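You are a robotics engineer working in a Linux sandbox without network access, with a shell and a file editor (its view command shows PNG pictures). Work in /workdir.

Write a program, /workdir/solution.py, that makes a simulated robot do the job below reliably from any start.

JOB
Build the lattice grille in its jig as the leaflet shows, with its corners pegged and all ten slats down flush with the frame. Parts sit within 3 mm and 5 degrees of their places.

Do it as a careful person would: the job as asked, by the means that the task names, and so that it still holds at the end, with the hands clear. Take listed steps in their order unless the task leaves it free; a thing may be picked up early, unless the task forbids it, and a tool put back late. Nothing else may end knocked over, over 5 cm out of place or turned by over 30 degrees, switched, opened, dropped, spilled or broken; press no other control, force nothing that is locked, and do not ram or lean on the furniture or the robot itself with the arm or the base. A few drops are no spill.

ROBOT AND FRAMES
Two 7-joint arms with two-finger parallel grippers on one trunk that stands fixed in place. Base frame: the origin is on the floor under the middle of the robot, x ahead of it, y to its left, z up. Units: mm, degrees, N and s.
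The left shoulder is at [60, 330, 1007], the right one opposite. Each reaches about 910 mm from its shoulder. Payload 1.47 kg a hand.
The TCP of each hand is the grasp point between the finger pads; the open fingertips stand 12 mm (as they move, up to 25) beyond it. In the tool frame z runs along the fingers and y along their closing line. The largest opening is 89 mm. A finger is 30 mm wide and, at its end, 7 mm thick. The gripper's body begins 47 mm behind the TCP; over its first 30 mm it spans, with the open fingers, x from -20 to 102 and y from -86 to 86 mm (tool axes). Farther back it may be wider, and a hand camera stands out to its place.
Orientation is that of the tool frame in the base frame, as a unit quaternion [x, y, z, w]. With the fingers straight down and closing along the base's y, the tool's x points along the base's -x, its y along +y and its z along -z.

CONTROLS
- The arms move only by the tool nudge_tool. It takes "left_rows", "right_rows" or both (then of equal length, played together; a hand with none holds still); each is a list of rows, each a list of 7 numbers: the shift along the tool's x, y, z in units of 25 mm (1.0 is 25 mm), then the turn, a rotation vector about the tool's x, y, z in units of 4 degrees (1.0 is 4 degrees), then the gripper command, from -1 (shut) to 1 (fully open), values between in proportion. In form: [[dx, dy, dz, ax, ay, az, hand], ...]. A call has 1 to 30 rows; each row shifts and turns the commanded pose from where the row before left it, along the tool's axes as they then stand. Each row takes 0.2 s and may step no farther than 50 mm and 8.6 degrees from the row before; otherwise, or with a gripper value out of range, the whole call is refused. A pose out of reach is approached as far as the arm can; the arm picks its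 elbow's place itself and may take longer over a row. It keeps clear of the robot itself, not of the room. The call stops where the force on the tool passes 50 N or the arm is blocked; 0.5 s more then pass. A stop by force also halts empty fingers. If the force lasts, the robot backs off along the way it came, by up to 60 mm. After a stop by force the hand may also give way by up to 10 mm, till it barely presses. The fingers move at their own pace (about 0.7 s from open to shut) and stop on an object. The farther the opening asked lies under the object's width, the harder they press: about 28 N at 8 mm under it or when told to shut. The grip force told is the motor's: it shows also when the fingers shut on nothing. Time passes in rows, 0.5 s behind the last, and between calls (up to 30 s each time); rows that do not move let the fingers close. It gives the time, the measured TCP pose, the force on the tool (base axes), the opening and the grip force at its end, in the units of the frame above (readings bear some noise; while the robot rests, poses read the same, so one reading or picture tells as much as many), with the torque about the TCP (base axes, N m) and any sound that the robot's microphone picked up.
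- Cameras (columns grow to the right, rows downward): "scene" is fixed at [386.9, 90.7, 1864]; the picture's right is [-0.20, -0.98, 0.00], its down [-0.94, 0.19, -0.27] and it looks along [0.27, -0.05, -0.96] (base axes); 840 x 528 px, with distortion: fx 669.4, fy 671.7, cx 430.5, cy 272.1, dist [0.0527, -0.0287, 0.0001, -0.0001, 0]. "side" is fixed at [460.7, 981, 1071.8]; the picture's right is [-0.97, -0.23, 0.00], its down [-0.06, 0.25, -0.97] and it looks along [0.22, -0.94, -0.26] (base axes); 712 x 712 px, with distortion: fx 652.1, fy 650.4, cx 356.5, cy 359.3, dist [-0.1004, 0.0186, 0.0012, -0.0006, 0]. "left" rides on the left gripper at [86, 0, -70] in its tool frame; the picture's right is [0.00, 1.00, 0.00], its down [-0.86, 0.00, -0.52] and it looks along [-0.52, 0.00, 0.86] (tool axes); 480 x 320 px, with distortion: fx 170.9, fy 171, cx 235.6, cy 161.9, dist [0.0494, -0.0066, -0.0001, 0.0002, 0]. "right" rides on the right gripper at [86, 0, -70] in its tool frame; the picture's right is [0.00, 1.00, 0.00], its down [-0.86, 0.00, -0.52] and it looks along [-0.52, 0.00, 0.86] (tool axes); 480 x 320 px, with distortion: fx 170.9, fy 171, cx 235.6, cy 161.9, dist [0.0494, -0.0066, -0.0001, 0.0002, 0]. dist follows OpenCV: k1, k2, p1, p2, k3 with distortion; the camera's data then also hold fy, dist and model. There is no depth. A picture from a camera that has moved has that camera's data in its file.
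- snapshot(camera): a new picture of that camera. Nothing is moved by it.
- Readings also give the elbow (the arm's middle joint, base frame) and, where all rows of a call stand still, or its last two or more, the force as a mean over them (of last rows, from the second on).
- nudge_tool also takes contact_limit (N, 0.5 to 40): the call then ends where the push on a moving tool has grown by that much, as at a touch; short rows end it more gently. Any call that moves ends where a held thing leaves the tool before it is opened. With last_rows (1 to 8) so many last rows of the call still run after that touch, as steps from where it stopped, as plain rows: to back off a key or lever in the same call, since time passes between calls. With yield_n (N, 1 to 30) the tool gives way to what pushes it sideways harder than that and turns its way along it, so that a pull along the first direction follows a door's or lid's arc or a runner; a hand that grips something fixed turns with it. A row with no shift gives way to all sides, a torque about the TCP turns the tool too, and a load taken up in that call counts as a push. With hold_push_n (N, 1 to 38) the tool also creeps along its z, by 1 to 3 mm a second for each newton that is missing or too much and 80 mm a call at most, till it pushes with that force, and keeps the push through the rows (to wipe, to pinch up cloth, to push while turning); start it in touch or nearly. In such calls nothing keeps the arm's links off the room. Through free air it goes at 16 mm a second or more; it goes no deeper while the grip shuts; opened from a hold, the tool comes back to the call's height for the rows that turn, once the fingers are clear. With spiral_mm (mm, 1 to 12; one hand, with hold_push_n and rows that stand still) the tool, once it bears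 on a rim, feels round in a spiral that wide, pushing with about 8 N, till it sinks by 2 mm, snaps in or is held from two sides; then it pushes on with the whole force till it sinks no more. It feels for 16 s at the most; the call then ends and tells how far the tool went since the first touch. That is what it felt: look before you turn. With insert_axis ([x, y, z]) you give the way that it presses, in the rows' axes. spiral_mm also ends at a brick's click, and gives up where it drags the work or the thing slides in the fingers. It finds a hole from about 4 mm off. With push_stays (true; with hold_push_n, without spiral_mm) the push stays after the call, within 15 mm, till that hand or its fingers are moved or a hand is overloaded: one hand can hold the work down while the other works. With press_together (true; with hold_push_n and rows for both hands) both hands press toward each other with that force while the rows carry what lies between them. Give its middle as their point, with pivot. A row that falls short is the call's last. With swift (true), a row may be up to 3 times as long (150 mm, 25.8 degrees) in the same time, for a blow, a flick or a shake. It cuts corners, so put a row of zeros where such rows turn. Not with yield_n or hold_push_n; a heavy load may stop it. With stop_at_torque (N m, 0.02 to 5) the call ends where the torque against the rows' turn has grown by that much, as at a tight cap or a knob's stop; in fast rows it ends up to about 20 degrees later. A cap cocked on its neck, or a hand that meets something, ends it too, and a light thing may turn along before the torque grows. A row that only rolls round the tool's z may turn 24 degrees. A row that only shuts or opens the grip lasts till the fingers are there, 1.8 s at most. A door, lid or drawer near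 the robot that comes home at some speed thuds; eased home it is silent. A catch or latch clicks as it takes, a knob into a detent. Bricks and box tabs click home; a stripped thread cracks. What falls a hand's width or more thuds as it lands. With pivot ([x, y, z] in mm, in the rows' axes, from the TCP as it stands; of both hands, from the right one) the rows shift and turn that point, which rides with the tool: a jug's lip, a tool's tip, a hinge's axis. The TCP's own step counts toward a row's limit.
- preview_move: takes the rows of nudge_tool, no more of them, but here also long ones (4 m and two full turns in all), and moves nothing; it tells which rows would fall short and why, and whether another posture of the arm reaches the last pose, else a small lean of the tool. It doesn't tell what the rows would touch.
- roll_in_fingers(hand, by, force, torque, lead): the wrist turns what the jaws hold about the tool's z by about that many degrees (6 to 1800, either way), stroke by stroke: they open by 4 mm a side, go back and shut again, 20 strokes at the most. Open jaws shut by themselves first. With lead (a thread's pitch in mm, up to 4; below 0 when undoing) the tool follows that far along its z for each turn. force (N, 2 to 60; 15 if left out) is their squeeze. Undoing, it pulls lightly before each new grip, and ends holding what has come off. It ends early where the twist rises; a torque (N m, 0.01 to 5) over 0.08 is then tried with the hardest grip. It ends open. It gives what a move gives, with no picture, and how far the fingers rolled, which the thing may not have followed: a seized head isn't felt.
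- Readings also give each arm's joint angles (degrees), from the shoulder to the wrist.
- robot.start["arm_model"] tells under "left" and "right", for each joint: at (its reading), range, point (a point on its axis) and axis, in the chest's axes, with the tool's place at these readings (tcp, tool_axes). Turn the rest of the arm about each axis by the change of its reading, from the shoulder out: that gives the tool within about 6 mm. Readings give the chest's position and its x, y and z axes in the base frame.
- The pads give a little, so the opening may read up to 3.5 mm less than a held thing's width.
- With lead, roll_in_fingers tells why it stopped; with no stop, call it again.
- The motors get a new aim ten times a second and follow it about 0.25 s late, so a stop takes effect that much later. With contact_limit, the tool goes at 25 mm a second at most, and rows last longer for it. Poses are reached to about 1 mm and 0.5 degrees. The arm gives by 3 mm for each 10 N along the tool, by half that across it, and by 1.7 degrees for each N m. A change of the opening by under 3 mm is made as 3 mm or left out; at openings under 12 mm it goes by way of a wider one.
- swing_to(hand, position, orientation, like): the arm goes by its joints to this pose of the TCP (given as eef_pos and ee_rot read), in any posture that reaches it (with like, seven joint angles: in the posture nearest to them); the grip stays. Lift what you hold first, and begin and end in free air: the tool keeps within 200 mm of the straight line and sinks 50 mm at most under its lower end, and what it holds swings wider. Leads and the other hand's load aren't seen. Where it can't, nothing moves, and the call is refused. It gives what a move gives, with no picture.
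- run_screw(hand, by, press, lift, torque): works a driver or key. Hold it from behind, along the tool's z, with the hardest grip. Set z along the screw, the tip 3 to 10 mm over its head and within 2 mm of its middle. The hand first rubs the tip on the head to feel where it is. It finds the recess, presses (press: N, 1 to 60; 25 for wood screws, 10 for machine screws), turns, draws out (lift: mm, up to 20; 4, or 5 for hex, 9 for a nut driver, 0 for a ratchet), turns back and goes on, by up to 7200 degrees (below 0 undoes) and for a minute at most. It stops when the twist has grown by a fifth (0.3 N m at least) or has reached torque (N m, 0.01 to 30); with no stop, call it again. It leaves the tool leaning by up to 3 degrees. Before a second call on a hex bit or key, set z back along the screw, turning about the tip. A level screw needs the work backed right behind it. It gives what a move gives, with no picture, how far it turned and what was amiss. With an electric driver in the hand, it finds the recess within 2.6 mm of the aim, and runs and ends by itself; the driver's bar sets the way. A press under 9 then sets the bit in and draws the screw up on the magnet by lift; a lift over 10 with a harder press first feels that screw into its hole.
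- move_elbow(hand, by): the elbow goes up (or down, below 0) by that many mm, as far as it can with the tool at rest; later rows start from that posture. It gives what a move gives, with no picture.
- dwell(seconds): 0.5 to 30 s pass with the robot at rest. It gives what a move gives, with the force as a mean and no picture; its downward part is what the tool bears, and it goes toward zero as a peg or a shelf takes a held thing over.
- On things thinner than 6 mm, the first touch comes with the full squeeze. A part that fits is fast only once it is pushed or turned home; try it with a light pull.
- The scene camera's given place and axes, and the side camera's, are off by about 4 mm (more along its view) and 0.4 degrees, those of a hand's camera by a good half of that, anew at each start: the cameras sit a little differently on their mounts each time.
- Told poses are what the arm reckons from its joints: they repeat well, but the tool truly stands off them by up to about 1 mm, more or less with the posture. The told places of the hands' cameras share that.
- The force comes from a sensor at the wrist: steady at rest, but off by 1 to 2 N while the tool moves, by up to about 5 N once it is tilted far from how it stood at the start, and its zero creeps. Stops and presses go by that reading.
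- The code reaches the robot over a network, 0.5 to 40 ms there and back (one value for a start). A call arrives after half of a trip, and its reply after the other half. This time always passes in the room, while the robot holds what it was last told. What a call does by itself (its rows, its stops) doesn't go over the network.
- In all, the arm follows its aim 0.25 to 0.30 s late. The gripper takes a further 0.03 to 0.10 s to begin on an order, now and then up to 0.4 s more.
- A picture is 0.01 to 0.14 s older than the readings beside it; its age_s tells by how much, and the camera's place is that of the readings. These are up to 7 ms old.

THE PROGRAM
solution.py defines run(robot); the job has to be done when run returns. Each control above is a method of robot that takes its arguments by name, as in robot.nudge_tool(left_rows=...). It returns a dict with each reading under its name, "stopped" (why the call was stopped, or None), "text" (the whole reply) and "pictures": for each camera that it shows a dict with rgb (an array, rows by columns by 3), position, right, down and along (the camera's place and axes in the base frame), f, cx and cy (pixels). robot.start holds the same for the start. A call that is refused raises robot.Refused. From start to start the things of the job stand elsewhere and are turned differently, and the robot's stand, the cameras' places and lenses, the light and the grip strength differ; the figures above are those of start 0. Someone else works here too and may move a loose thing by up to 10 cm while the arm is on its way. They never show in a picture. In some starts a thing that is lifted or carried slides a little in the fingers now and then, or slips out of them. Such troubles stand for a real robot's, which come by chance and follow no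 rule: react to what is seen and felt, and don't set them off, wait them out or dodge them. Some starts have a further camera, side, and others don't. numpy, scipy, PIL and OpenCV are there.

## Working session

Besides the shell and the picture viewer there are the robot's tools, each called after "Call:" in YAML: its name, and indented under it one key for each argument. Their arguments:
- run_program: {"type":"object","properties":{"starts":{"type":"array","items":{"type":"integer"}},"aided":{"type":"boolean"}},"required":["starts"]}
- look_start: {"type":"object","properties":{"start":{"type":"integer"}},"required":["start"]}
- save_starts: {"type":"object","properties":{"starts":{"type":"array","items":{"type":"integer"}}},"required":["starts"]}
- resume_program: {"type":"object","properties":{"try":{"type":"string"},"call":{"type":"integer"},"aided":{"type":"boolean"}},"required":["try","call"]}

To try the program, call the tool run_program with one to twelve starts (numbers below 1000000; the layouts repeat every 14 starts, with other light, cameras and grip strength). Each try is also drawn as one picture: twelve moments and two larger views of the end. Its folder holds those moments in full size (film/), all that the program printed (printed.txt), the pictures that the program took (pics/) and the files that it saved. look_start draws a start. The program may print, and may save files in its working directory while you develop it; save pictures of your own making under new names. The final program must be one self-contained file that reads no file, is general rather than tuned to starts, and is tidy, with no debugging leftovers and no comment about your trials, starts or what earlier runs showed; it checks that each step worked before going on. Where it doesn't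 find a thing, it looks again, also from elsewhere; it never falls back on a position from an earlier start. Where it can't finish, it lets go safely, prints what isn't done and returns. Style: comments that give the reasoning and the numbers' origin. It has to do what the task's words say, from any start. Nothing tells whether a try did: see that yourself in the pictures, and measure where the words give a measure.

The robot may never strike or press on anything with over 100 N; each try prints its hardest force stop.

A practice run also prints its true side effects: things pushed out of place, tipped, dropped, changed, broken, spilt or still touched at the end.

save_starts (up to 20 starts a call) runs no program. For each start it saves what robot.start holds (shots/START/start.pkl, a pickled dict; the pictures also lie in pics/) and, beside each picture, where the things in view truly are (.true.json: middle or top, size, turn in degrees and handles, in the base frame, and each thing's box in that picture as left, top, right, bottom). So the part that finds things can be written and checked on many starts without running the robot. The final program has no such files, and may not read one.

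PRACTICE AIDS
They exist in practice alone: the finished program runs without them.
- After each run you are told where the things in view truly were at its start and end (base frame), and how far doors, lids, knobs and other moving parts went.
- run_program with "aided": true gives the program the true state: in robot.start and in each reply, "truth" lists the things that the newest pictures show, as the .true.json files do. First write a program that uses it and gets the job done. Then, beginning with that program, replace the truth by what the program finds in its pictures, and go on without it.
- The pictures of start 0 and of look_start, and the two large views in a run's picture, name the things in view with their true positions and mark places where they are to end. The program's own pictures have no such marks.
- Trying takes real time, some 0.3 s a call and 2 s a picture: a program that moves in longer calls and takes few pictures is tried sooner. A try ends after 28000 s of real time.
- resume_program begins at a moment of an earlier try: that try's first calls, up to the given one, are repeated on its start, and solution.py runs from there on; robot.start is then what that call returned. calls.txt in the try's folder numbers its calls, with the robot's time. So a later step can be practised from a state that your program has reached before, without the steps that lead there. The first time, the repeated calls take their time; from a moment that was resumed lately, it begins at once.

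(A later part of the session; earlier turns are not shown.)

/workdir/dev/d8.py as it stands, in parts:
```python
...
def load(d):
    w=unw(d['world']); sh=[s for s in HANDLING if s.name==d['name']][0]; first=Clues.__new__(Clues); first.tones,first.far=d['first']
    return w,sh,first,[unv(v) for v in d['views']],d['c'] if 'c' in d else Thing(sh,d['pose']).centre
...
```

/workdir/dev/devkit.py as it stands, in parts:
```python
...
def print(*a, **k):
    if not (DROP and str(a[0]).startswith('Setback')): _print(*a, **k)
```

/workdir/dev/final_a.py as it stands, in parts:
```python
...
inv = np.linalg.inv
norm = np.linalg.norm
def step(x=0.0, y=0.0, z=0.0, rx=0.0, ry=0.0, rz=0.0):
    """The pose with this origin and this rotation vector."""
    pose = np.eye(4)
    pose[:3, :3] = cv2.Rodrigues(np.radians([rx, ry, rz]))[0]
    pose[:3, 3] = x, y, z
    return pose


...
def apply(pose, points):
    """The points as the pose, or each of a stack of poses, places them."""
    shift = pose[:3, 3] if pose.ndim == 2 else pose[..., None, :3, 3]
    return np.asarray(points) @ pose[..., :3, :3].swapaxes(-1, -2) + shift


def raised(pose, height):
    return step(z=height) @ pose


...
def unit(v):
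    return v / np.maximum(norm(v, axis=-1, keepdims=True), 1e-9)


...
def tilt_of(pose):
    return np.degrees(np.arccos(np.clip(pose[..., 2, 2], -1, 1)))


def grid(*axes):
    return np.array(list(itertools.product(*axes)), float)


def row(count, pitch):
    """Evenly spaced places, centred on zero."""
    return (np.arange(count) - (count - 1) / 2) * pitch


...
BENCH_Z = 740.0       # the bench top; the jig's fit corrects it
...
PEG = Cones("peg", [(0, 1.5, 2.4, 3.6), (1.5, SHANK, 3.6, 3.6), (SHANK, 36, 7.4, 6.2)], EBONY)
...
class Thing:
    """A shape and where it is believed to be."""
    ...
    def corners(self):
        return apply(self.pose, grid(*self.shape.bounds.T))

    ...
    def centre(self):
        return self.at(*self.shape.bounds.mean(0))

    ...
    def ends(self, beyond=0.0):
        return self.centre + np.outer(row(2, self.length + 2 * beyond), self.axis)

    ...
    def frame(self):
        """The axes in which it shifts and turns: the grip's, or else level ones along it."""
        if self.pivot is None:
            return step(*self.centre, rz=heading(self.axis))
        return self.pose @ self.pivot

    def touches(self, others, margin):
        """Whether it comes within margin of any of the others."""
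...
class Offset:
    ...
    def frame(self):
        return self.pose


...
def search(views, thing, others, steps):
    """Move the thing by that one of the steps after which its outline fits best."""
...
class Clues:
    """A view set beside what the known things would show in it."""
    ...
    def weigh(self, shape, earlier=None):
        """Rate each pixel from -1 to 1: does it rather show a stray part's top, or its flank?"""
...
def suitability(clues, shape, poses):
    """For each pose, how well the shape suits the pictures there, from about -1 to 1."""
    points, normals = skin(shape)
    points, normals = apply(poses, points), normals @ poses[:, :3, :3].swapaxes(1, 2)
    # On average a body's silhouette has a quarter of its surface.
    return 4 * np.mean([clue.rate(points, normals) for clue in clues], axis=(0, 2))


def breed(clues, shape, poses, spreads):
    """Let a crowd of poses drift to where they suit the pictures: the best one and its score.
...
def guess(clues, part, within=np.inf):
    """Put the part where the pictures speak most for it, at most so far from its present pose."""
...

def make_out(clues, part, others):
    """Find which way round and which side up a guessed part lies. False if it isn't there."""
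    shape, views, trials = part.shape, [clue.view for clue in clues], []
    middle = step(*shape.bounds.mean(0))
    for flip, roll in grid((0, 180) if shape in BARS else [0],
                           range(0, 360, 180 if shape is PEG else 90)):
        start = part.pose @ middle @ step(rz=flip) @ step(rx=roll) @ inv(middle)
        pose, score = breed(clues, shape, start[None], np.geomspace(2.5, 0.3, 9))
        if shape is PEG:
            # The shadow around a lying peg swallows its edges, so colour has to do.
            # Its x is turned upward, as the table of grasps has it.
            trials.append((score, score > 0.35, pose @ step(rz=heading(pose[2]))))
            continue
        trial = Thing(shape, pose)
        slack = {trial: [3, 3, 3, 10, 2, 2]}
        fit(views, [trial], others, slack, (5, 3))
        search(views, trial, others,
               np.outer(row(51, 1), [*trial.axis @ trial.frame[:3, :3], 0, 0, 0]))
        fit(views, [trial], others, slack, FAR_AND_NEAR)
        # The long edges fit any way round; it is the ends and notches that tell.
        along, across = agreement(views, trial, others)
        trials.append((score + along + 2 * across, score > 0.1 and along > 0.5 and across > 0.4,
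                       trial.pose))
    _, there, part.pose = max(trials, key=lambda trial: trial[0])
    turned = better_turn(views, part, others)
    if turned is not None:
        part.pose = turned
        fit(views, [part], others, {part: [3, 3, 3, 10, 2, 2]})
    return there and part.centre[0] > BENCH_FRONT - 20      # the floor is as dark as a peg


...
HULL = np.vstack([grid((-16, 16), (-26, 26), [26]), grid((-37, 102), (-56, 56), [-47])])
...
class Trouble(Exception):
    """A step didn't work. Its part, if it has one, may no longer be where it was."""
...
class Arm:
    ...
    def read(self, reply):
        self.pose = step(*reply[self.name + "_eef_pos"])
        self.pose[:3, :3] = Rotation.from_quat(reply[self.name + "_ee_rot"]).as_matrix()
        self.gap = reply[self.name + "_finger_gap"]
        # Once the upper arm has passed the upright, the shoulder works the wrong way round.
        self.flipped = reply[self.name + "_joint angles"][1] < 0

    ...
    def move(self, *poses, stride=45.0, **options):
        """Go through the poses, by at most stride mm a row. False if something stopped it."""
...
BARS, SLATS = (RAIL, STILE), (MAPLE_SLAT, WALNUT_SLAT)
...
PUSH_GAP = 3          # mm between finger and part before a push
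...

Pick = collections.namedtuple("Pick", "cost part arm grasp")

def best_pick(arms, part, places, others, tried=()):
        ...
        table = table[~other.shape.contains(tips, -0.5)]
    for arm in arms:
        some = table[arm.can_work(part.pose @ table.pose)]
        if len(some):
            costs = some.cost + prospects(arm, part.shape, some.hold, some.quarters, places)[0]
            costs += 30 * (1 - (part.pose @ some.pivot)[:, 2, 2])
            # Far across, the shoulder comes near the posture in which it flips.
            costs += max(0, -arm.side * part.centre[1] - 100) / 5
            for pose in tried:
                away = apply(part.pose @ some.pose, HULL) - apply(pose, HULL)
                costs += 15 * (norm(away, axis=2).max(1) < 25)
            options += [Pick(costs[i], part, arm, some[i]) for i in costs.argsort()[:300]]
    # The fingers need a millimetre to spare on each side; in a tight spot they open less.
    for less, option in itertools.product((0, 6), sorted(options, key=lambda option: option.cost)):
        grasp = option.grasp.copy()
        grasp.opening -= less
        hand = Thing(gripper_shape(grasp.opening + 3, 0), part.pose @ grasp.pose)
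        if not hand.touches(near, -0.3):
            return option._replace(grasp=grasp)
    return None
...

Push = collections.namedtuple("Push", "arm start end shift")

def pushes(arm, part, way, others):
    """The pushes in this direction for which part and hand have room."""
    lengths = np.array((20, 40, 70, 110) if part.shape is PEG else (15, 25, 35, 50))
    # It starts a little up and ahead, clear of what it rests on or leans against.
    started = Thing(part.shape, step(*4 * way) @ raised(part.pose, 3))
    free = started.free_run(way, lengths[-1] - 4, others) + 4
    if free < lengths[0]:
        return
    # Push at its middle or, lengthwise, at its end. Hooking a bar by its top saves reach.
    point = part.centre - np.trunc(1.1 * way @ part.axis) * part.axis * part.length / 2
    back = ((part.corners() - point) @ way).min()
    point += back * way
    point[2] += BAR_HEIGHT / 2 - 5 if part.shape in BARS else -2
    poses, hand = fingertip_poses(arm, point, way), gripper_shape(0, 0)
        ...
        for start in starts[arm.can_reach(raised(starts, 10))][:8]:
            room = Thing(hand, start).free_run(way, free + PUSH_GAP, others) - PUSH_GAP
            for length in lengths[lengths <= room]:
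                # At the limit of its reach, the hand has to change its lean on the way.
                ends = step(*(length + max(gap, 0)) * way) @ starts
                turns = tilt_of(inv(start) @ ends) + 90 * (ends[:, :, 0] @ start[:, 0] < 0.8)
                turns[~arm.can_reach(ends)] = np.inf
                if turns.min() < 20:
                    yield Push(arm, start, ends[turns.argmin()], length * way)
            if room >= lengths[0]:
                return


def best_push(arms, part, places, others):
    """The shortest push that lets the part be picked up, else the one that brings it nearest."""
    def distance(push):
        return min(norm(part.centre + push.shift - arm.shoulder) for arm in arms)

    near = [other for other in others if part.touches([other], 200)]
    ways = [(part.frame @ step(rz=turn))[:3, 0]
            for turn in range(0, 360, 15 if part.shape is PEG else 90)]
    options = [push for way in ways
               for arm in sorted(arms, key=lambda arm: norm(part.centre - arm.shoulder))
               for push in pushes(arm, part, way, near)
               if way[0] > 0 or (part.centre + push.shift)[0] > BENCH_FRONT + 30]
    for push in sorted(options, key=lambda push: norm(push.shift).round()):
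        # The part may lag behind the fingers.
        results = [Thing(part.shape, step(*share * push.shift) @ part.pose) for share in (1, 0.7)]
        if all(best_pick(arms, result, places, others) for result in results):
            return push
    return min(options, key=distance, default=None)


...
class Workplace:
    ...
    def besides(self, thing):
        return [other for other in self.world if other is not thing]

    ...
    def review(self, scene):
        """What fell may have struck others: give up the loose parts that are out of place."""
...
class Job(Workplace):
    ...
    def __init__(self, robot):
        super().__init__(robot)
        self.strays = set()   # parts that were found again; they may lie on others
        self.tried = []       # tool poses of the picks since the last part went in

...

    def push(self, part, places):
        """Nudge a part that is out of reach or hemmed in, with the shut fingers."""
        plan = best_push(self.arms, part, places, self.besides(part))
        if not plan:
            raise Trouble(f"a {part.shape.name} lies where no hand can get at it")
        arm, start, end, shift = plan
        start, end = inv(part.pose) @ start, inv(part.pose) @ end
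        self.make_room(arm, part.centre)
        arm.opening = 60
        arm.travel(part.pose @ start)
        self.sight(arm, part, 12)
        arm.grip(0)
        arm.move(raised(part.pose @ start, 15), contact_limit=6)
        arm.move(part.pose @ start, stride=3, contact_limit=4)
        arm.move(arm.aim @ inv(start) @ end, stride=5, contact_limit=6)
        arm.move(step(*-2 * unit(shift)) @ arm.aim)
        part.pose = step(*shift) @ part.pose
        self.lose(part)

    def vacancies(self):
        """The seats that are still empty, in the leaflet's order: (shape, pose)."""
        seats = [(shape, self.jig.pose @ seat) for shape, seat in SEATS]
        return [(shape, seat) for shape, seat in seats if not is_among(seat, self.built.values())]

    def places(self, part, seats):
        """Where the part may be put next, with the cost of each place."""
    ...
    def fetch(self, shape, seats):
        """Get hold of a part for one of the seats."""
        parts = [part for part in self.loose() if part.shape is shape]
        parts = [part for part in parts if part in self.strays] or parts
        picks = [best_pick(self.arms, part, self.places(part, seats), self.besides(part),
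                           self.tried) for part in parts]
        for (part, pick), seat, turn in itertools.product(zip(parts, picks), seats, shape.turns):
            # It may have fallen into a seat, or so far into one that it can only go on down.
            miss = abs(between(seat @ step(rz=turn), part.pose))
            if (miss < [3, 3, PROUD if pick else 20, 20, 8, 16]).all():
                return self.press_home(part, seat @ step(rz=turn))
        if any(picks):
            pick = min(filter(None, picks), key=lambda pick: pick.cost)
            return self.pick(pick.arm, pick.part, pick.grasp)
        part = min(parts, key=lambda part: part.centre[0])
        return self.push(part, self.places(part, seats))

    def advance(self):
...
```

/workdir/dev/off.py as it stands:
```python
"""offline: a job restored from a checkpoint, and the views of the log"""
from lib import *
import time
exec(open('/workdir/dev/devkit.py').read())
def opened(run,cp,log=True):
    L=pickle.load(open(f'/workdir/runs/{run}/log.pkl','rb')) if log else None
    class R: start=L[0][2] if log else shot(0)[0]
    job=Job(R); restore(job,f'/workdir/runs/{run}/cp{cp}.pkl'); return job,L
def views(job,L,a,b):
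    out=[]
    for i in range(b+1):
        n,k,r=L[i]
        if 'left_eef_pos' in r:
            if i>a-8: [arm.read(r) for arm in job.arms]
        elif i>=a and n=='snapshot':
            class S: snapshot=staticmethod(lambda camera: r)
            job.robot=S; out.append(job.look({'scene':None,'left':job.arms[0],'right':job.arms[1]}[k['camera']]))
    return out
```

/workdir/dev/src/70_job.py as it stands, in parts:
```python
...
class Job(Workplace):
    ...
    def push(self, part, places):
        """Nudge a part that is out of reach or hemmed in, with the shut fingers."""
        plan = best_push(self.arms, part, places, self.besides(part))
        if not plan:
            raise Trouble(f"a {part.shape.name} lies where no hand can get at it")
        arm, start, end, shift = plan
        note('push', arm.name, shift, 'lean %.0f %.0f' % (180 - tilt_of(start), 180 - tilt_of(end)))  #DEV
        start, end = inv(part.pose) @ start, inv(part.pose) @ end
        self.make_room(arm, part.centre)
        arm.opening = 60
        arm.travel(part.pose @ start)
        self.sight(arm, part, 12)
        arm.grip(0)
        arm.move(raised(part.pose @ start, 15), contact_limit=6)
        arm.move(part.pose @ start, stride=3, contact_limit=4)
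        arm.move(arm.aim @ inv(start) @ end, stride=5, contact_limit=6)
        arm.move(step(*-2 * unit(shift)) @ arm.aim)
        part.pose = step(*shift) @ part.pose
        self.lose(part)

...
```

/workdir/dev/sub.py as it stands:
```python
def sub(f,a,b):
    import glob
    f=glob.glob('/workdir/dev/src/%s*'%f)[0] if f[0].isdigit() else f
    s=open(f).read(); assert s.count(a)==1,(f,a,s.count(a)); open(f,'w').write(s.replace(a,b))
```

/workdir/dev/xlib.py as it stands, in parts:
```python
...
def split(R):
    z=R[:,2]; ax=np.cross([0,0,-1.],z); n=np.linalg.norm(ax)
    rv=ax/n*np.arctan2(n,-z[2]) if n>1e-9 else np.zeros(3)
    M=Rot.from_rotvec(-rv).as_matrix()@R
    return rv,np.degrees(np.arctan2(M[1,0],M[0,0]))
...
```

View /workdir/dev/out/a.png

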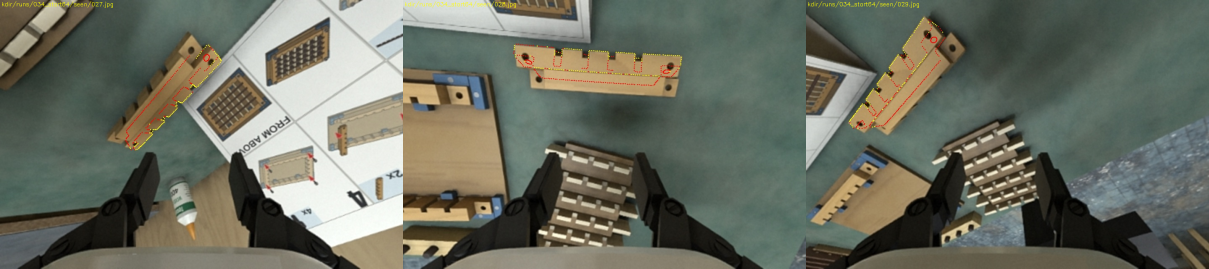

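```bash
cd /workdir/dev; cat > /tmp/e.py <<'E'
import sys; sys.path.insert(0,'/workdir/dev')
from sub import sub
sub('45','''    for flip, roll in grid((0, 180) if shape in BARS else [0],
                           range(0, 360, 180 if shape is PEG else 90)):
        start = part.pose @ middle @ step(rz=flip) @ step(rx=roll) @ inv(middle)
        pose, score = breed(clues, shape, start[None], np.geomspace(2.5, 0.3, 9))
''','''    for flat, flip, roll in grid([0] if shape is PEG else (0, 1),
                                 (0, 180) if shape in BARS else [0],
                                 range(0, 360, 180 if shape is PEG else 90)):
        turn = step(rz=flip) @ step(rx=roll) @ inv(middle)
        if flat:
            pose, score = lay_flat(clues, Thing(shape, part.frame @ turn), others)
        else:
            start = part.pose @ middle @ turn
            pose, score = breed(clues, shape, start[None], np.geomspace(2.5, 0.3, 9))
''')
sub('45','''def make_out(clues, part, others):
''','''def lay_flat(clues, part, others):
    """Where nearby the part's edges fit best if it lies on the bench: that pose and its score.

    Beside another of the same wood, colour alone doesn't tell where it ends.
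    """
    part.pose = raised(part.pose, BENCH_Z - part.corners()[:, 2].min())
    search([clue.view for clue in clues], part, others,
           grid(row(9, 2.5), row(21, 1.5), [0], [0], [0], row(11, 1.5)))
    return part.pose, suitability(clues, part.shape, part.pose[None])[0]


def make_out(clues, part, others):
''')
sub('45','''        trials.append((score + along + 2 * across, score > 0.1 and along > 0.5 and across > 0.4,
                       trial.pose))
''','''        score -= 2 * trial.touches(others, -5)      # it can't be sunk in another thing
        trials.append((score + along + 2 * across, score > 0.1 and along > 0.5 and across > 0.4,
                       trial.pose))
''')
E
python /tmp/e.py; cat > t20.py <<'E'
"""replay the logged locates"""
from off import *
import re
note=lambda *a:None
same=n=0
for d in [x for a in sys.argv[1:] for x in sorted(glob.glob('/workdir/runs/'+a))]:
    run=d.split('/')[-1]; lines=open(d+'/notes.txt').read().splitlines(); L=None
    for l in lines:
        m=re.match(r'\[(\d+)\] == checkpoint',l)
        if m: cp=int(m.group(1))
        m=re.match(r'\[(\d+)\] locate (.*) (True|False) \[(.*?)\] yaw (\S+) tilt (\S+)',l)
        if not m or m.group(2)=='peg': continue
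        if L is None: L=pickle.load(open(d+'/log.pkl','rb'))
        job,_=opened(run,cp,False); V=views(job,L,cp,int(m.group(1))); job.review(V[0])
        part=[p for p in job.lost if p.shape.name==m.group(2)][0]; c=np.array(m.group(4).split(),float)
        part.pose=step(*c,rz=float(m.group(5)))@step(*-part.shape.bounds.mean(0)); t=time.time()
        wide=[Clues(V[0],job.world).weigh(part.shape,job.first_sight)]; close=[Clues(v,job.world).weigh(part.shape) for v in V[-3:]]
        guess(wide+close,part,within=60); there=make_out(close,part,job.world); n+=1
        if str(there)==m.group(3) and (not there or norm(part.centre-c)<2 and abs(tilt_of(part.pose)-float(m.group(6)))<8): same+=1
        else: print(run,m.group(1),m.group(2),m.group(3),c.round(),m.group(6),'->',there,part.centre.round(),tilt_of(part.pose).round(),part.worth[0],'%.0fs'%(time.time()-t),flush=True)
print(same,'of',n,'same')
E
(timeout 570 python t20.py '034_*' > /tmp/a.txt 2>&1 &  timeout 570 python t20.py '029_*' '028_*' > /tmp/b.txt 2>&1; wait); cat /tmp/a.txt /tmp/b.txt | cut -c1-150
```

```text
review: lost maple slat [ 741.11 -255.39  758.87]
review: lost maple slat [ 703.78 -262.5   758.87]
review: lost maple slat [ 666.45 -269.6   758.87]
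review: lost maple slat [ 629.12 -276.7   758.87]
review: lost maple slat [ 591.79 -283.8   758.87]
review: lost maple slat [ 554.46 -290.91  758.87]
review: lost walnut slat [736.57 480.16 758.87]
review: lost stile [ 910.06 -221.58  754.87]
review: lost stile [ 810.03 -329.07  754.87]
Traceback (most recent call last):
  File "/workdir/dev/t20.py", line 17, in <module>
    wide=[Clues(V[0],job.world).weigh(part.shape,job.first_sight)]; close=[Clues(v,job.world).weigh(part.shape) for v in V[-3:]]
          ~~~~~~~~~~~~~~~~~~~~~~~~~~~^^^^^^^^^^^^^^^^^^^^^^^^^^^^
  File "/workdir/dev/src/45_stray.py", line 47, in weigh
    change = self.tones - earlier.tones
             ~~~~~~~~~~~^~~~~~~~~~~~~~~
ValueError: operands could not be broadcast together with shapes (320,480,3) (528,840,3) 
   way round walnut slat [-45. -53.]
   way round walnut slat [-114. -142.]
   way round walnut slat [557. 366.]
029_start50 725 walnut slat True [686. 457. 758.] 1 -> False [686. 457. 758.] 1.0 [-1.42, 0.94, 0.84] 7s
   way round stile [667. 117. 117. 440.]
   way round maple slat [449. 197.]
   way round maple slat [449. 202.]
   way round maple slat [451. 211.]
   way round maple slat [397. 167.]
   way round maple slat [335. 122.]
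   way round maple slat [421. 162.]
review: lost maple slat [ 737.61 -259.99  758.12]
review: lost maple slat [ 699.98 -265.24  758.12]
review: lost maple slat [ 662.34 -270.49  758.12]
review: lost maple slat [ 624.7  -275.74  758.12]
review: lost maple slat [ 587.07 -280.99  758.12]
review: lost maple slat [ 549.43 -286.24  758.12]
review: lost walnut slat [700.05 466.26 758.12]
review: lost walnut slat [693.94 428.75 758.12]
review: lost stile [ 796.51 -272.15  754.12]
review: lost stile [ 854.18 -257.31  754.12]
Traceback (most recent call last):
  File "/workdir/dev/t20.py", line 17, in <module>
    wide=[Clues(V[0],job.world).weigh(part.shape,job.first_sight)]; close=[Clues(v,job.world).weigh(part.shape) for v in V[-3:]]
          ~~~~~~~~~~~~~~~~~~~~~~~~~~~^^^^^^^^^^^^^^^^^^^^^^^^^^^^
  File "/workdir/dev/src/45_stray.py", line 47, in weigh
    change = self.tones - earlier.tones
             ~~~~~~~~~~~^~~~~~~~~~~~~~~
ValueError: operands could not be broadcast together with shapes (320,480,3) (528,840,3) 
```

```bash
cd /workdir/dev; python - <<'E'
from sub import sub
sub('45','''        score -= 2 * trial.touches(others, -5)      # it can't be sunk in another thing
''','''        score -= 2 * trial.touches(others, -9)      # sunk deeper than in a rack's groove
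''')
sub('t20.py','views(job,L,cp,','views(job,L,cp+1,')
sub('t20.py','note=lambda *a:None','import lib; lib.note=lambda *a:None')
E
(timeout 570 python t20.py '034_*' > /tmp/a.txt 2>&1 &  timeout 570 python t20.py '029_*' '028_*' > /tmp/b.txt 2>&1; wait); cat /tmp/a.txt /tmp/b.txt | cut -c1-150 | tail -32
```

```text
034_start64 144 stile False [ 872. -290.  760.] 113 -> True [ 877. -290.  753.] 3.0 [1.03, 0.68, 0.85] 14s
034_start64 153 stile False [ 864. -301.  760.] 169 -> True [ 876. -291.  753.] 1.0 [0.83, 0.71, 0.8] 12s
034_start64 162 stile False [ 860. -300.  754.] 172 -> True [ 876. -290.  753.] 2.0 [1.0, 0.65, 0.83] 15s
034_start64 179 stile False [ 859. -299.  740.] 10 -> True [ 852. -299.  753.] 180.0 [0.94, 0.56, 0.96] 13s
034_start64 188 stile False [ 864. -300.  757.] 146 -> True [ 876. -290.  753.] 5.0 [0.7, 0.56, 0.75] 13s
034_start64 196 stile False [ 865. -300.  752.] 160 -> True [ 876. -290.  768.] 177.0 [0.87, 0.8, 0.96] 14s
034_start64 205 stile False [ 857. -299.  739.] 2 -> True [ 876. -291.  753.] 3.0 [0.8, 0.72, 0.82] 14s
034_start64 223 stile True [ 853. -299.  739.] 3 -> True [ 876. -291.  753.] 3.0 [0.81, 0.72, 0.75] 13s
034_start64 236 stile False [ 872. -290.  753.] 2 -> True [ 877. -290.  753.] 2.0 [0.83, 0.69, 0.87] 16s
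034_start64 245 stile False [ 865. -300.  752.] 163 -> True [ 876. -291.  754.] 3.0 [0.81, 0.72, 0.81] 14s
40 of 40 same
```

```bash
cd /workdir/dev; cat > /tmp/e.py <<'E'
import sys; sys.path.insert(0,'/workdir/dev')
from sub import sub
sub('45','''        score -= 2 * trial.touches(others, -9)      # sunk deeper than in a rack's groove
        trials.append((score + along + 2 * across, score > 0.1 and along > 0.5 and across > 0.4,
                       trial.pose))
''','''        # It can't be sunk deeper than in a rack's groove, and hovers only on another lost part.
        score -= 2 * trial.touches(others, -9)
        trials.append((score + along + 2 * across + 0.6 * trial.touches(others, 5),
                       score > 0.1 and along > 0.5 and across > 0.4, trial.pose))
''')
sub('60','''"arm start end shift")''','''"cost arm start end shift")''')
sub('60','''else (15, 25, 35, 50))
''','''else (15, 25, 35, 50))
    if part.shape is not PEG and abs(way @ part.axis) > 0.7:
        lengths = np.r_[lengths, 75, 100]      # so far that an end comes clear of a neighbour
''')
sub('60','''                    yield Push(arm, start, ends[turns.argmin()], length * way)
''','''                    cost = length + 10 * (PUSH_GAP - gap)
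                    yield Push(cost, arm, start, ends[turns.argmin()], length * way)
''')
sub('60','''def best_push(arms, part, places, others):
    """The shortest push that lets the part be picked up, else the one that brings it nearest."""
    def distance(push):
        return min(norm(part.centre + push.shift - arm.shoulder) for arm in arms)
''','''def best_push(arms, part, places, others, tried=()):
    """The surest push that lets the part be picked up, else the one that brings it nearest."""
    def doubt(push):
        return 40 * repeats(push.start, tried)

    def distance(push):
        return min(norm(part.centre + push.shift - arm.shoulder) for arm in arms) + doubt(push)
''')
sub('60','''key=lambda push: norm(push.shift).round()):''','''key=lambda push: push.cost + doubt(push)):''')
sub('60','''            for pose in tried:
                away = apply(part.pose @ some.pose, HULL) - apply(pose, HULL)
                costs += 15 * (norm(away, axis=2).max(1) < 25)
''','''            costs += 15 * repeats(part.pose @ some.pose, tried)
''')
sub('60','''Pick = collections''','''def repeats(poses, tried):
    """For each tool pose, how many of the tried ones were much the same."""
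    return sum(norm(apply(poses, HULL) - apply(pose, HULL), axis=-1).max(-1) < 25 for pose in tried)


Pick = collections''')
sub('70','''    def push(self, part, places):
        """Nudge a part that is out of reach or hemmed in, with the shut fingers."""
        plan = best_push(self.arms, part, places, self.besides(part))
        if not plan:
            raise Trouble(f"a {part.shape.name} lies where no hand can get at it")
        arm, start, end, shift = plan
''','''    def push(self, part, plan):
        """Nudge a part that is out of reach or hemmed in, with the shut fingers."""
        _, arm, start, end, shift = plan
        self.tried.append(start)
''')
sub('70',"note('push', arm.name, shift,","note('push', arm.name, shift, plan.cost,")
sub('70','''        arm.move(part.pose @ start, stride=3, contact_limit=4)
        arm.move(arm.aim @ inv(start) @ end, stride=5, contact_limit=6)
        arm.move(step(*-2 * unit(shift)) @ arm.aim)
''','''        arm.move(part.pose @ start, stride=3, contact_limit=4)
        # Fingers that have landed on its top need a few newtons there to draw it along.
        give = 2.5 * ((arm.pose - part.pose @ start)[2, 3] > 1.5)
        note('  give', give, (arm.pose - part.pose @ start)[2, 3].round(1))  #DEV
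        low = raised(arm.aim, -give)
        arm.move(low, low @ inv(start) @ end, stride=5, contact_limit=6 + 2 * give)
        arm.move(step(*-2 * unit(shift)) @ raised(arm.aim, give))
''')
sub('70','''        part = min(parts, key=lambda part: part.centre[0])
        return self.push(part, self.places(part, seats))
''','''        for part in sorted(parts, key=lambda part: part.centre[0]):
            plan = best_push(self.arms, part, self.places(part, seats), self.besides(part),
                             self.tried)
            if plan:
                return self.push(part, plan)
        raise Trouble(f"a {shape.name} lies where no hand can get at it")
''')
sub('70','tool poses of the picks since','tool poses of the picks and pushes since')
E
python /tmp/e.py; cat > /tmp/t.py <<'E'
import sys; sys.path.insert(0,'/workdir/dev')
from off import *
for run,cp in (('034_start64',267),('034_start64',476),('029_start51',354)):
    job,_=opened(run,cp,False); shape=job.vacancies()[0][0]; seats=[s for k,s in job.vacancies() if k is shape]
    for part in job.strays:
        if part.shape is not shape or part in job.built: continue
        near=[o for o in job.besides(part) if part.touches([o],200)]
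        print(run,cp,part.centre.round(),[(p.shift[:2].round().tolist(),int(p.cost)) for t in range(0,360,90) for p in pushes(job.arms[1],part,(part.frame@step(rz=t))[:3,0],near)])
        p=best_push(job.arms,part,job.places(part,seats),job.besides(part)); print('  ->',p and (p.shift,p.cost))
E
timeout 500 python /tmp/t.py | sed 's/\.0//g' | cut -c1-330
```

```text
034_start64 267 [ 852. -299.  753.] [([-15, 0], 225), ([-25, 0], 235), ([-35, 1], 245), ([-50, 1], 260)]
  -> (array([-15.  ,   0.25,   0.  ]), np.float64(225))
034_start64 267 [ 876. -290.  753.] [([15, -0], 225), ([25, -0], 235), ([35, -0], 245), ([50, -0], 260)]
  -> (array([15.  , -0.14,  0.  ]), np.float64(225))
034_start64 476 [ 876. -290.  753.] []
  -> None
034_start64 476 [ 856. -299.  753.] []
  -> None
029_start51 354 [ 740. -306.  758.] [([-1, 15], 15), ([-1, 25], 25), ([-2, 35], 35), ([-2, 50], 50), ([-4, 75], 75), ([-5, 100], 100), ([1, -15], 15), ([1, -25], 25), ([2, -35], 35), ([2, -50], 50), ([4, -75], 75), ([5, -100], 100), ([15, 1], 135), ([25, 1], 145), ([35, 2], 155), ([50, 2], 170)]
  -> (array([-1.72, 34.96,  0.  ]), np.float64(35))
```

```bash
cd /workdir/dev; ls; wc -l src/*; cat src/60_plan.py
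```

```text
build.py
crop.py
d0.py
d1.py
d10.py
d2.py
d3.py
d4.py
d5.py
d6.py
d7.py
d8.py
d9.py
devkit.py
e1.py
e2.py
e3.py
e4.py
e5.py
e6.py
final_a.py
geo.json
geo.pkl
geo.py
k2.py
k3.py
keep.pkl
keep.py
lib.py
m.sh
mont.py
n.sh
off.py
out
pegs.py
q.py
rect.py
replay.py
src
src_029
src_v1
src_v2
st.py
st2.py
sub.py
t1.py
t10.py
t11.py
t2.py
t20.py
t3.py
t4.py
t5.py
t6.py
t7.py
t8.py
t9.py
tab.py
v0.py
w1.py
worlds.pkl
xlib.py
y.sh
z.sh
    87 src/10_geometry.py
   259 src/20_shapes.py
   261 src/30_vision.py
    74 src/40_survey.py
   174 src/45_stray.py
   233 src/50_arm.py
   290 src/60_plan.py
   646 src/70_job.py
  2024 total


# ---------------------------------------------------------------------------
# Where each part goes and how to hold it on the way
# ---------------------------------------------------------------------------

# slack: how much wider than the part the fingers open; bite: how far they
# reach under its top; rim: the height over its seat at which it threads in;
# tilt: the most it may lean sideways there and still drop home.
Handling = collections.namedtuple("Handling", "slack bite rim tilt")
HANDLING = {RAIL: Handling(14, 18, STOP_HEIGHT, 18),
            STILE: Handling(14, 18, LAP, 18),
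            PEG: Handling(13, 10.5, SHANK, 0),
            MAPLE_SLAT: Handling(11, 13, SLAT_HEIGHT, 9),
            WALNUT_SLAT: Handling(11, 12, SLAT_HEIGHT, 9)}
BARS, SLATS = (RAIL, STILE), (MAPLE_SLAT, WALNUT_SLAT)

# The leaflet's steps 2 to 6, as poses in the jig. The far rail comes first
# because it changes grip on the board, which then is still empty.
FLUSH = BOARD + BAR_HEIGHT
SEATS = ([(RAIL, step(s * RAIL_X, 0, BOARD, rz=90 * s)) for s in (1, -1)]
         + [(STILE, step(0, s * STILE_Y, BOARD, rz=90 + 90 * s)) for s in (1, -1)]
         + [(PEG, step(a * RAIL_X, b * STILE_Y, FLUSH - SHANK)) for a, b in grid((1, -1), (-1, 1))]
         + [(MAPLE_SLAT, step(0, y, FLUSH - SLAT_HEIGHT)) for y in row(6, -PITCH)]
         + [(WALNUT_SLAT, step(x, 0, FLUSH - SLAT_HEIGHT, rz=90)) for x in row(4, PITCH)])
# Places on the jig's board that both arms reach, for a bar to change grip or hand.
STOPOVERS = [step(x, y, BOARD, rz=turn) for x, y, turn in grid([-36], (-12, 12), (-90, 90))]
# Costs rank the ways to do a thing: a degree of tilt in the seat costs 2.
STOPOVER_COST, OTHER_SEAT_COST, HANDOVER_COST = 6, 50, 80
MAKESHIFT = 3         # quarter turns, for a grip that only serves to lay a part down elsewhere
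PUSH_GAP = 3          # mm between finger and part before a push


def grasp_pose(width, turn, pitch, roll):
    """The tool with its lowest point level with a face, and its hold over the face's origin.

    Pitch leans it in the pads' plane, roll across that.
    """
    pose, tip = step(rz=turn) @ step(rx=roll) @ step(ry=-pitch) @ DOWN, finger_length(0)
    # The pads' corners are rounded by 4 mm; a pitched pad holds near its lower one.
    lowest = apply(pose, grid(row(2, 23), row(2, width), [tip - 4]))[:, 2].min() - 4
    x, y, _ = apply(pose, (-9 * np.clip(pitch / 25, -1, 1), 0, tip - 7))
    # Rolled, it goes deeper, so that the higher pad gets a hold too.
    return step(-x, -y, -lowest - abs(roll) / 6) @ pose


def sides(shape):
    """The sides by which a part can be taken.

    For each: its quarter turns from the top, its pose, the width between the
    pads, the places along it and the hand's angles (turn, pitch, roll).
    """
    _, *section = shape.size
    if shape is PEG:
        all_round = grid(shape.turns, range(0, 41, 5), [0])
        yield 0, step(z=section[1]), section[0], [0], all_round
        yield 2, step(rx=180), SHANK_WIDTH, [0], all_round
        # A lying peg is taken so far down the shank that its head is free for the other hand.
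        flank = step(ry=90) @ step(z=SHANK_WIDTH / 2)
        for lean in range(-5, 31, 5):
            yield (1, flank, SHANK_WIDTH, [-2 - min(abs(lean), 25) / 4],
                   [(0, lean, 0)] + [(180, -lean, 0)] * (lean <= 20))
        # Failing that, by the head or end to end.
        for width, offset, turns in (section[0], -30, (0, 180)), (section[1], -18, (90, 270)):
            yield MAKESHIFT, flank, width, [offset], grid(turns, range(0, 46, 5), row(5, 7))
        return
    for side in range(4):
        width, height = np.roll(section, side)
        rolls = row(13 if shape in BARS else 5 if side % 2 else 1, 3)
        between_notches = row(7 if side and shape is WALNUT_SLAT else 5, PITCH)
        yield (min(side, 4 - side), step(z=section[1] / 2, rx=90 * side) @ step(z=height / 2),
               width, between_notches, grid((0, 180), range(0, 46, 5), rolls))


@functools.cache
def grasps(shape):
    """A table of the ways to take a part, all in the part's frame.

    The far half of the bench is beyond an upright hand, so the hand has to
    lean. Pitch does no harm. Roll tips the part into line with the pads, which
    a slat in its rack isn't free to do: pose is the tool before that, hold after.
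    """
    handling, table = HANDLING[shape], []
    for quarters, face, width, offsets, angles in sides(shape):
        # The right way up, it is best held in the middle; else that is left to the other hand.
        best_offset = 55 if quarters else 0
        for turn, pitch, roll in angles:
            pose, hold = grasp_pose(width, turn, pitch, roll), grasp_pose(width, turn, pitch, 0)
            for offset, bite in grid(offsets, (1, 0.75, 0.52)):
                aside = (abs(offset) - best_offset) / shape.size[0] * (shape is not PEG)
                cost = abs(roll) / 2 + abs(pitch - 10) / 10 + (9 * aside) ** 2 + 30 * (1 - bite)
                grip, depth = face @ step(offset), handling.bite * bite
                table.append((grip @ step(z=-depth) @ pose, grip @ step(z=-depth) @ hold,
                              grip @ step(z=-depth / 2, rz=turn), width, width + handling.slack,
                              depth, quarters, cost))
    return np.rec.array(table, [(name, float, (4, 4)) for name in ("pose", "hold", "pivot")] + [
        (name, float) for name in ("width", "opening", "depth", "quarters", "cost")])


@functools.cache
def tilts(shape):
    """Sideways leans, least first, with which a part still starts in its seat: (angle, step)."""
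    most = HANDLING[shape].tilt
    pivot = step(z=shape.size[1] / 12)    # so that the overhanging flank takes up any error
    return [(abs(angle), pivot @ step(rx=angle) @ inv(pivot))
            for angle in sorted(range(-most, most + 1), key=abs)]


def best_tilt(arm, place):
    """The tilt with which the arm best puts its load in this place, or None if it can't."""
    angles, steps = map(np.array, zip(*tilts(arm.load.shape)))
    tools = place @ steps @ arm.hold
    reserve = np.minimum(arm.reserve(tools), arm.reserve(raised(tools, 30)))
    # An almost straight arm follows badly, so reach to spare is worth some tilt of a bar.
    # For a slat it isn't: each degree takes 0.07 mm of the play in its notches.
    costs = np.interp(reserve, (-1.5, 0, 2.5), (12, 3, 0), left=np.inf)
    costs += angles * (2 if arm.load.shape in SLATS else 1)
    return steps[costs.argmin()] if costs.min() < np.inf else None


def offsets(part, seat):
    """How far the two ends of the part are from where the seat would have them."""
    return part.ends() - Thing(part.shape, seat).ends()


def is_among(place, seats):
    return any(norm((place - seat)[:3, 3]) < 1 for seat in seats)


def prospects(arm, shape, holds, quarters, places):
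    """For each hold, the cost of getting on from it, and the number of the best place.

    places lists (pose, cost). The number is -1 where the other hand has to take
    over; each handover can right a part by a quarter turn.
    """
    holds, which = np.unique(holds.round(6), axis=0, return_inverse=True)
    costs = np.full((len(places), len(holds)), np.inf)
    for number, (place, cost) in enumerate(places):
        for angle, tilt in reversed(tilts(shape)):
            costs[number, arm.can_work(place @ tilt @ holds)] = cost + 2 * angle
    costs = costs[:, which.ravel()]
    direct = (quarters == 0) & np.isfinite(costs.min(0))
    return (np.where(direct, costs.min(0), HANDOVER_COST * np.maximum(quarters, 1)),
            np.where(direct, costs.argmin(0), -1))


def repeats(poses, tried):
    """For each tool pose, how many of the tried ones were much the same."""
    return sum(norm(apply(poses, HULL) - apply(pose, HULL), axis=-1).max(-1) < 25 for pose in tried)


Pick = collections.namedtuple("Pick", "cost part arm grasp")


def best_pick(arms, part, places, others, tried=()):
    """The best way to pick the part up for one of the places, or None.

    It shuns the tool poses in tried, from which things have gone wrong.
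    """
    table, options = grasps(part.shape), []
    table = table[(part.pose @ table.pivot)[:, 2, 2] > 0.64]     # sides within 50 degrees of up
    # A quick test of the fingertips weeds out most grasps for which there is no room.
    near = [other for other in others if part.touches([other], 90)]
    for other, (x, side) in itertools.product(near, grid(row(3, 12), (-1, 1))):
        tips = np.c_[np.full(len(table), x), side * (table.opening / 2 + 3),
                     finger_length(table.opening)]
        tips = apply(inv(other.pose) @ part.pose @ table.pose, tips[:, None])[:, 0]
        table = table[~other.shape.contains(tips, -0.5)]
    for arm in arms:
        some = table[arm.can_work(part.pose @ table.pose)]
        if len(some):
            costs = some.cost + prospects(arm, part.shape, some.hold, some.quarters, places)[0]
            costs += 30 * (1 - (part.pose @ some.pivot)[:, 2, 2])
            # Far across, the shoulder comes near the posture in which it flips.
            costs += max(0, -arm.side * part.centre[1] - 100) / 5
            costs += 15 * repeats(part.pose @ some.pose, tried)
            options += [Pick(costs[i], part, arm, some[i]) for i in costs.argsort()[:300]]
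    # The fingers need a millimetre to spare on each side; in a tight spot they open less.
    for less, option in itertools.product((0, 6), sorted(options, key=lambda option: option.cost)):
        grasp = option.grasp.copy()
        grasp.opening -= less
        hand = Thing(gripper_shape(grasp.opening + 3, 0), part.pose @ grasp.pose)
        if not hand.touches(near, -0.3):
            return option._replace(grasp=grasp)
    return None


def fingertip_poses(arm, point, way):
    """Poses with the shut fingers' lowest edge at point and square to way, least lean first."""
    poses = np.array([arm.leaning(point, lean, heading(way) + turn - arm.bearing(point))
                      for lean, turn in grid(range(0, 50, 2), (90, -90, 0, 180))])
    for pose, tips in zip(poses, apply(poses, grid(row(2, 24), row(2, 14), [finger_length(0)]))):
        pose[:3, 3] += point - tips[tips[:, 2] < tips[:, 2].min() + 2].mean(0)
    return poses


Push = collections.namedtuple("Push", "cost arm start end shift")


def pushes(arm, part, way, others):
    """The pushes in this direction for which part and hand have room."""
    lengths = np.array((20, 40, 70, 110) if part.shape is PEG else (15, 25, 35, 50))
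    if part.shape is not PEG and abs(way @ part.axis) > 0.7:
        lengths = np.r_[lengths, 75, 100]      # so far that an end comes clear of a neighbour
    # It starts a little up and ahead, clear of what it rests on or leans against.
    started = Thing(part.shape, step(*4 * way) @ raised(part.pose, 3))
    free = started.free_run(way, lengths[-1] - 4, others) + 4
    if free < lengths[0]:
        return
    # Push at its middle or, lengthwise, at its end. Hooking a bar by its top saves reach.
    point = part.centre - np.trunc(1.1 * way @ part.axis) * part.axis * part.length / 2
    back = ((part.corners() - point) @ way).min()
    point += back * way
    point[2] += BAR_HEIGHT / 2 - 5 if part.shape in BARS else -2
    poses, hand = fingertip_poses(arm, point, way), gripper_shape(0, 0)
    outline = apply(poses, hand.edges(None)[0])
    low = outline[..., 2] < part.corners()[:, 2].max()
    poses[:, :3, 3] -= np.outer((low * ((outline - point) @ way)).max(1), way)
    # Fingers that don't quite get behind the part land on its top and draw it along from there.
    for gap in np.arange(PUSH_GAP, back - 12, -3):
        starts = step(*-gap * way) @ poses
        for start in starts[arm.can_reach(raised(starts, 10))][:8]:
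            room = Thing(hand, start).free_run(way, free + PUSH_GAP, others) - PUSH_GAP
            for length in lengths[lengths <= room]:
                # At the limit of its reach, the hand has to change its lean on the way.
                ends = step(*(length + max(gap, 0)) * way) @ starts
                turns = tilt_of(inv(start) @ ends) + 90 * (ends[:, :, 0] @ start[:, 0] < 0.8)
                turns[~arm.can_reach(ends)] = np.inf
                if turns.min() < 20:
                    cost = length + 10 * (PUSH_GAP - gap)
                    yield Push(cost, arm, start, ends[turns.argmin()], length * way)
            if room >= lengths[0]:
                return


def best_push(arms, part, places, others, tried=()):
    """The surest push that lets the part be picked up, else the one that brings it nearest."""
    def doubt(push):
        return 40 * repeats(push.start, tried)

    def distance(push):
        return min(norm(part.centre + push.shift - arm.shoulder) for arm in arms) + doubt(push)

    near = [other for other in others if part.touches([other], 200)]
    ways = [(part.frame @ step(rz=turn))[:3, 0]
            for turn in range(0, 360, 15 if part.shape is PEG else 90)]
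    options = [push for way in ways
               for arm in sorted(arms, key=lambda arm: norm(part.centre - arm.shoulder))
               for push in pushes(arm, part, way, near)
               if way[0] > 0 or (part.centre + push.shift)[0] > BENCH_FRONT + 30]
    for push in sorted(options, key=lambda push: push.cost + doubt(push)):
        # The part may lag behind the fingers.
        results = [Thing(part.shape, step(*share * push.shift) @ part.pose) for share in (1, 0.7)]
        if all(best_pick(arms, result, places, others) for result in results):
            return push
    return min(options, key=distance, default=None)


def best_meeting(giver, taker, places, spot):
    """How to hand a load over, near spot: the giver's pose and the taker's grasp, or None."""
    shape = giver.load.shape
    table = grasps(shape)
    table = table[(table.pose == table.hold).all((1, 2)) & (table.depth == HANDLING[shape].bite)
                  & (table.quarters < max(giver.grasp.quarters, 1))
                  & (table.pivot[:, :3, 2] @ giver.grasp.pivot[:3, 2] > -0.5)]
    costs = table.cost + prospects(taker, shape, table.hold, table.quarters, places)[0]
    gives = np.array([giver.leaning(spot, lean, twist, sideways) for lean, twist, sideways
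                      in grid(row(9, 15), row(21, 15), row(9, 15))])
    gives[:, :3, 3] += spot - apply(gives @ inv(giver.hold), shape.bounds).mean(1)
    gives = np.concatenate([step(x, 0, z) @ gives for x, z in grid((0, -60), (0, 40))])
    parts = gives @ inv(giver.hold)
    lowest = apply(parts, grid(*shape.bounds.T))[..., 2].min(1)
    held = Thing(gripper_shape(giver.grasp.opening, 0), giver.hold)
    for grasp in table[costs.argsort()]:
        hands = [Thing(gripper_shape(grasp.opening, 0), stepped(grasp.pose, grasp.pivot, (0, 0, z)))
                 for z in (0, 25, 50)]
        if held.touches(hands, 5):
            continue
        takes, nears = parts @ grasp.pose, parts @ hands[-1].pose
        # In degrees or mm, the least room that anything has: joints, arms, bench and
        # the way in, which has to come from the taker's own side.
        heights = [lowest] + [apply(tools, HULL)[..., 2].min(1) for tools in (gives, takes)]
        room = np.min([giver.reserve(gives), taker.reserve(takes), taker.reserve(nears),
                       giver.clearance(gives, taker, takes, BALLS[:2]) - 20,
                       np.min(heights, axis=0) - giver.floor + 10,
                       tilt_of(gives) - 110, tilt_of(takes) - 110,
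                       100 * taker.side * (parts @ grasp.pivot)[:, 1, 2] + 20], axis=0)
        if room.max() > 8:
            return gives[room.argmax()], grasp
    return None
```

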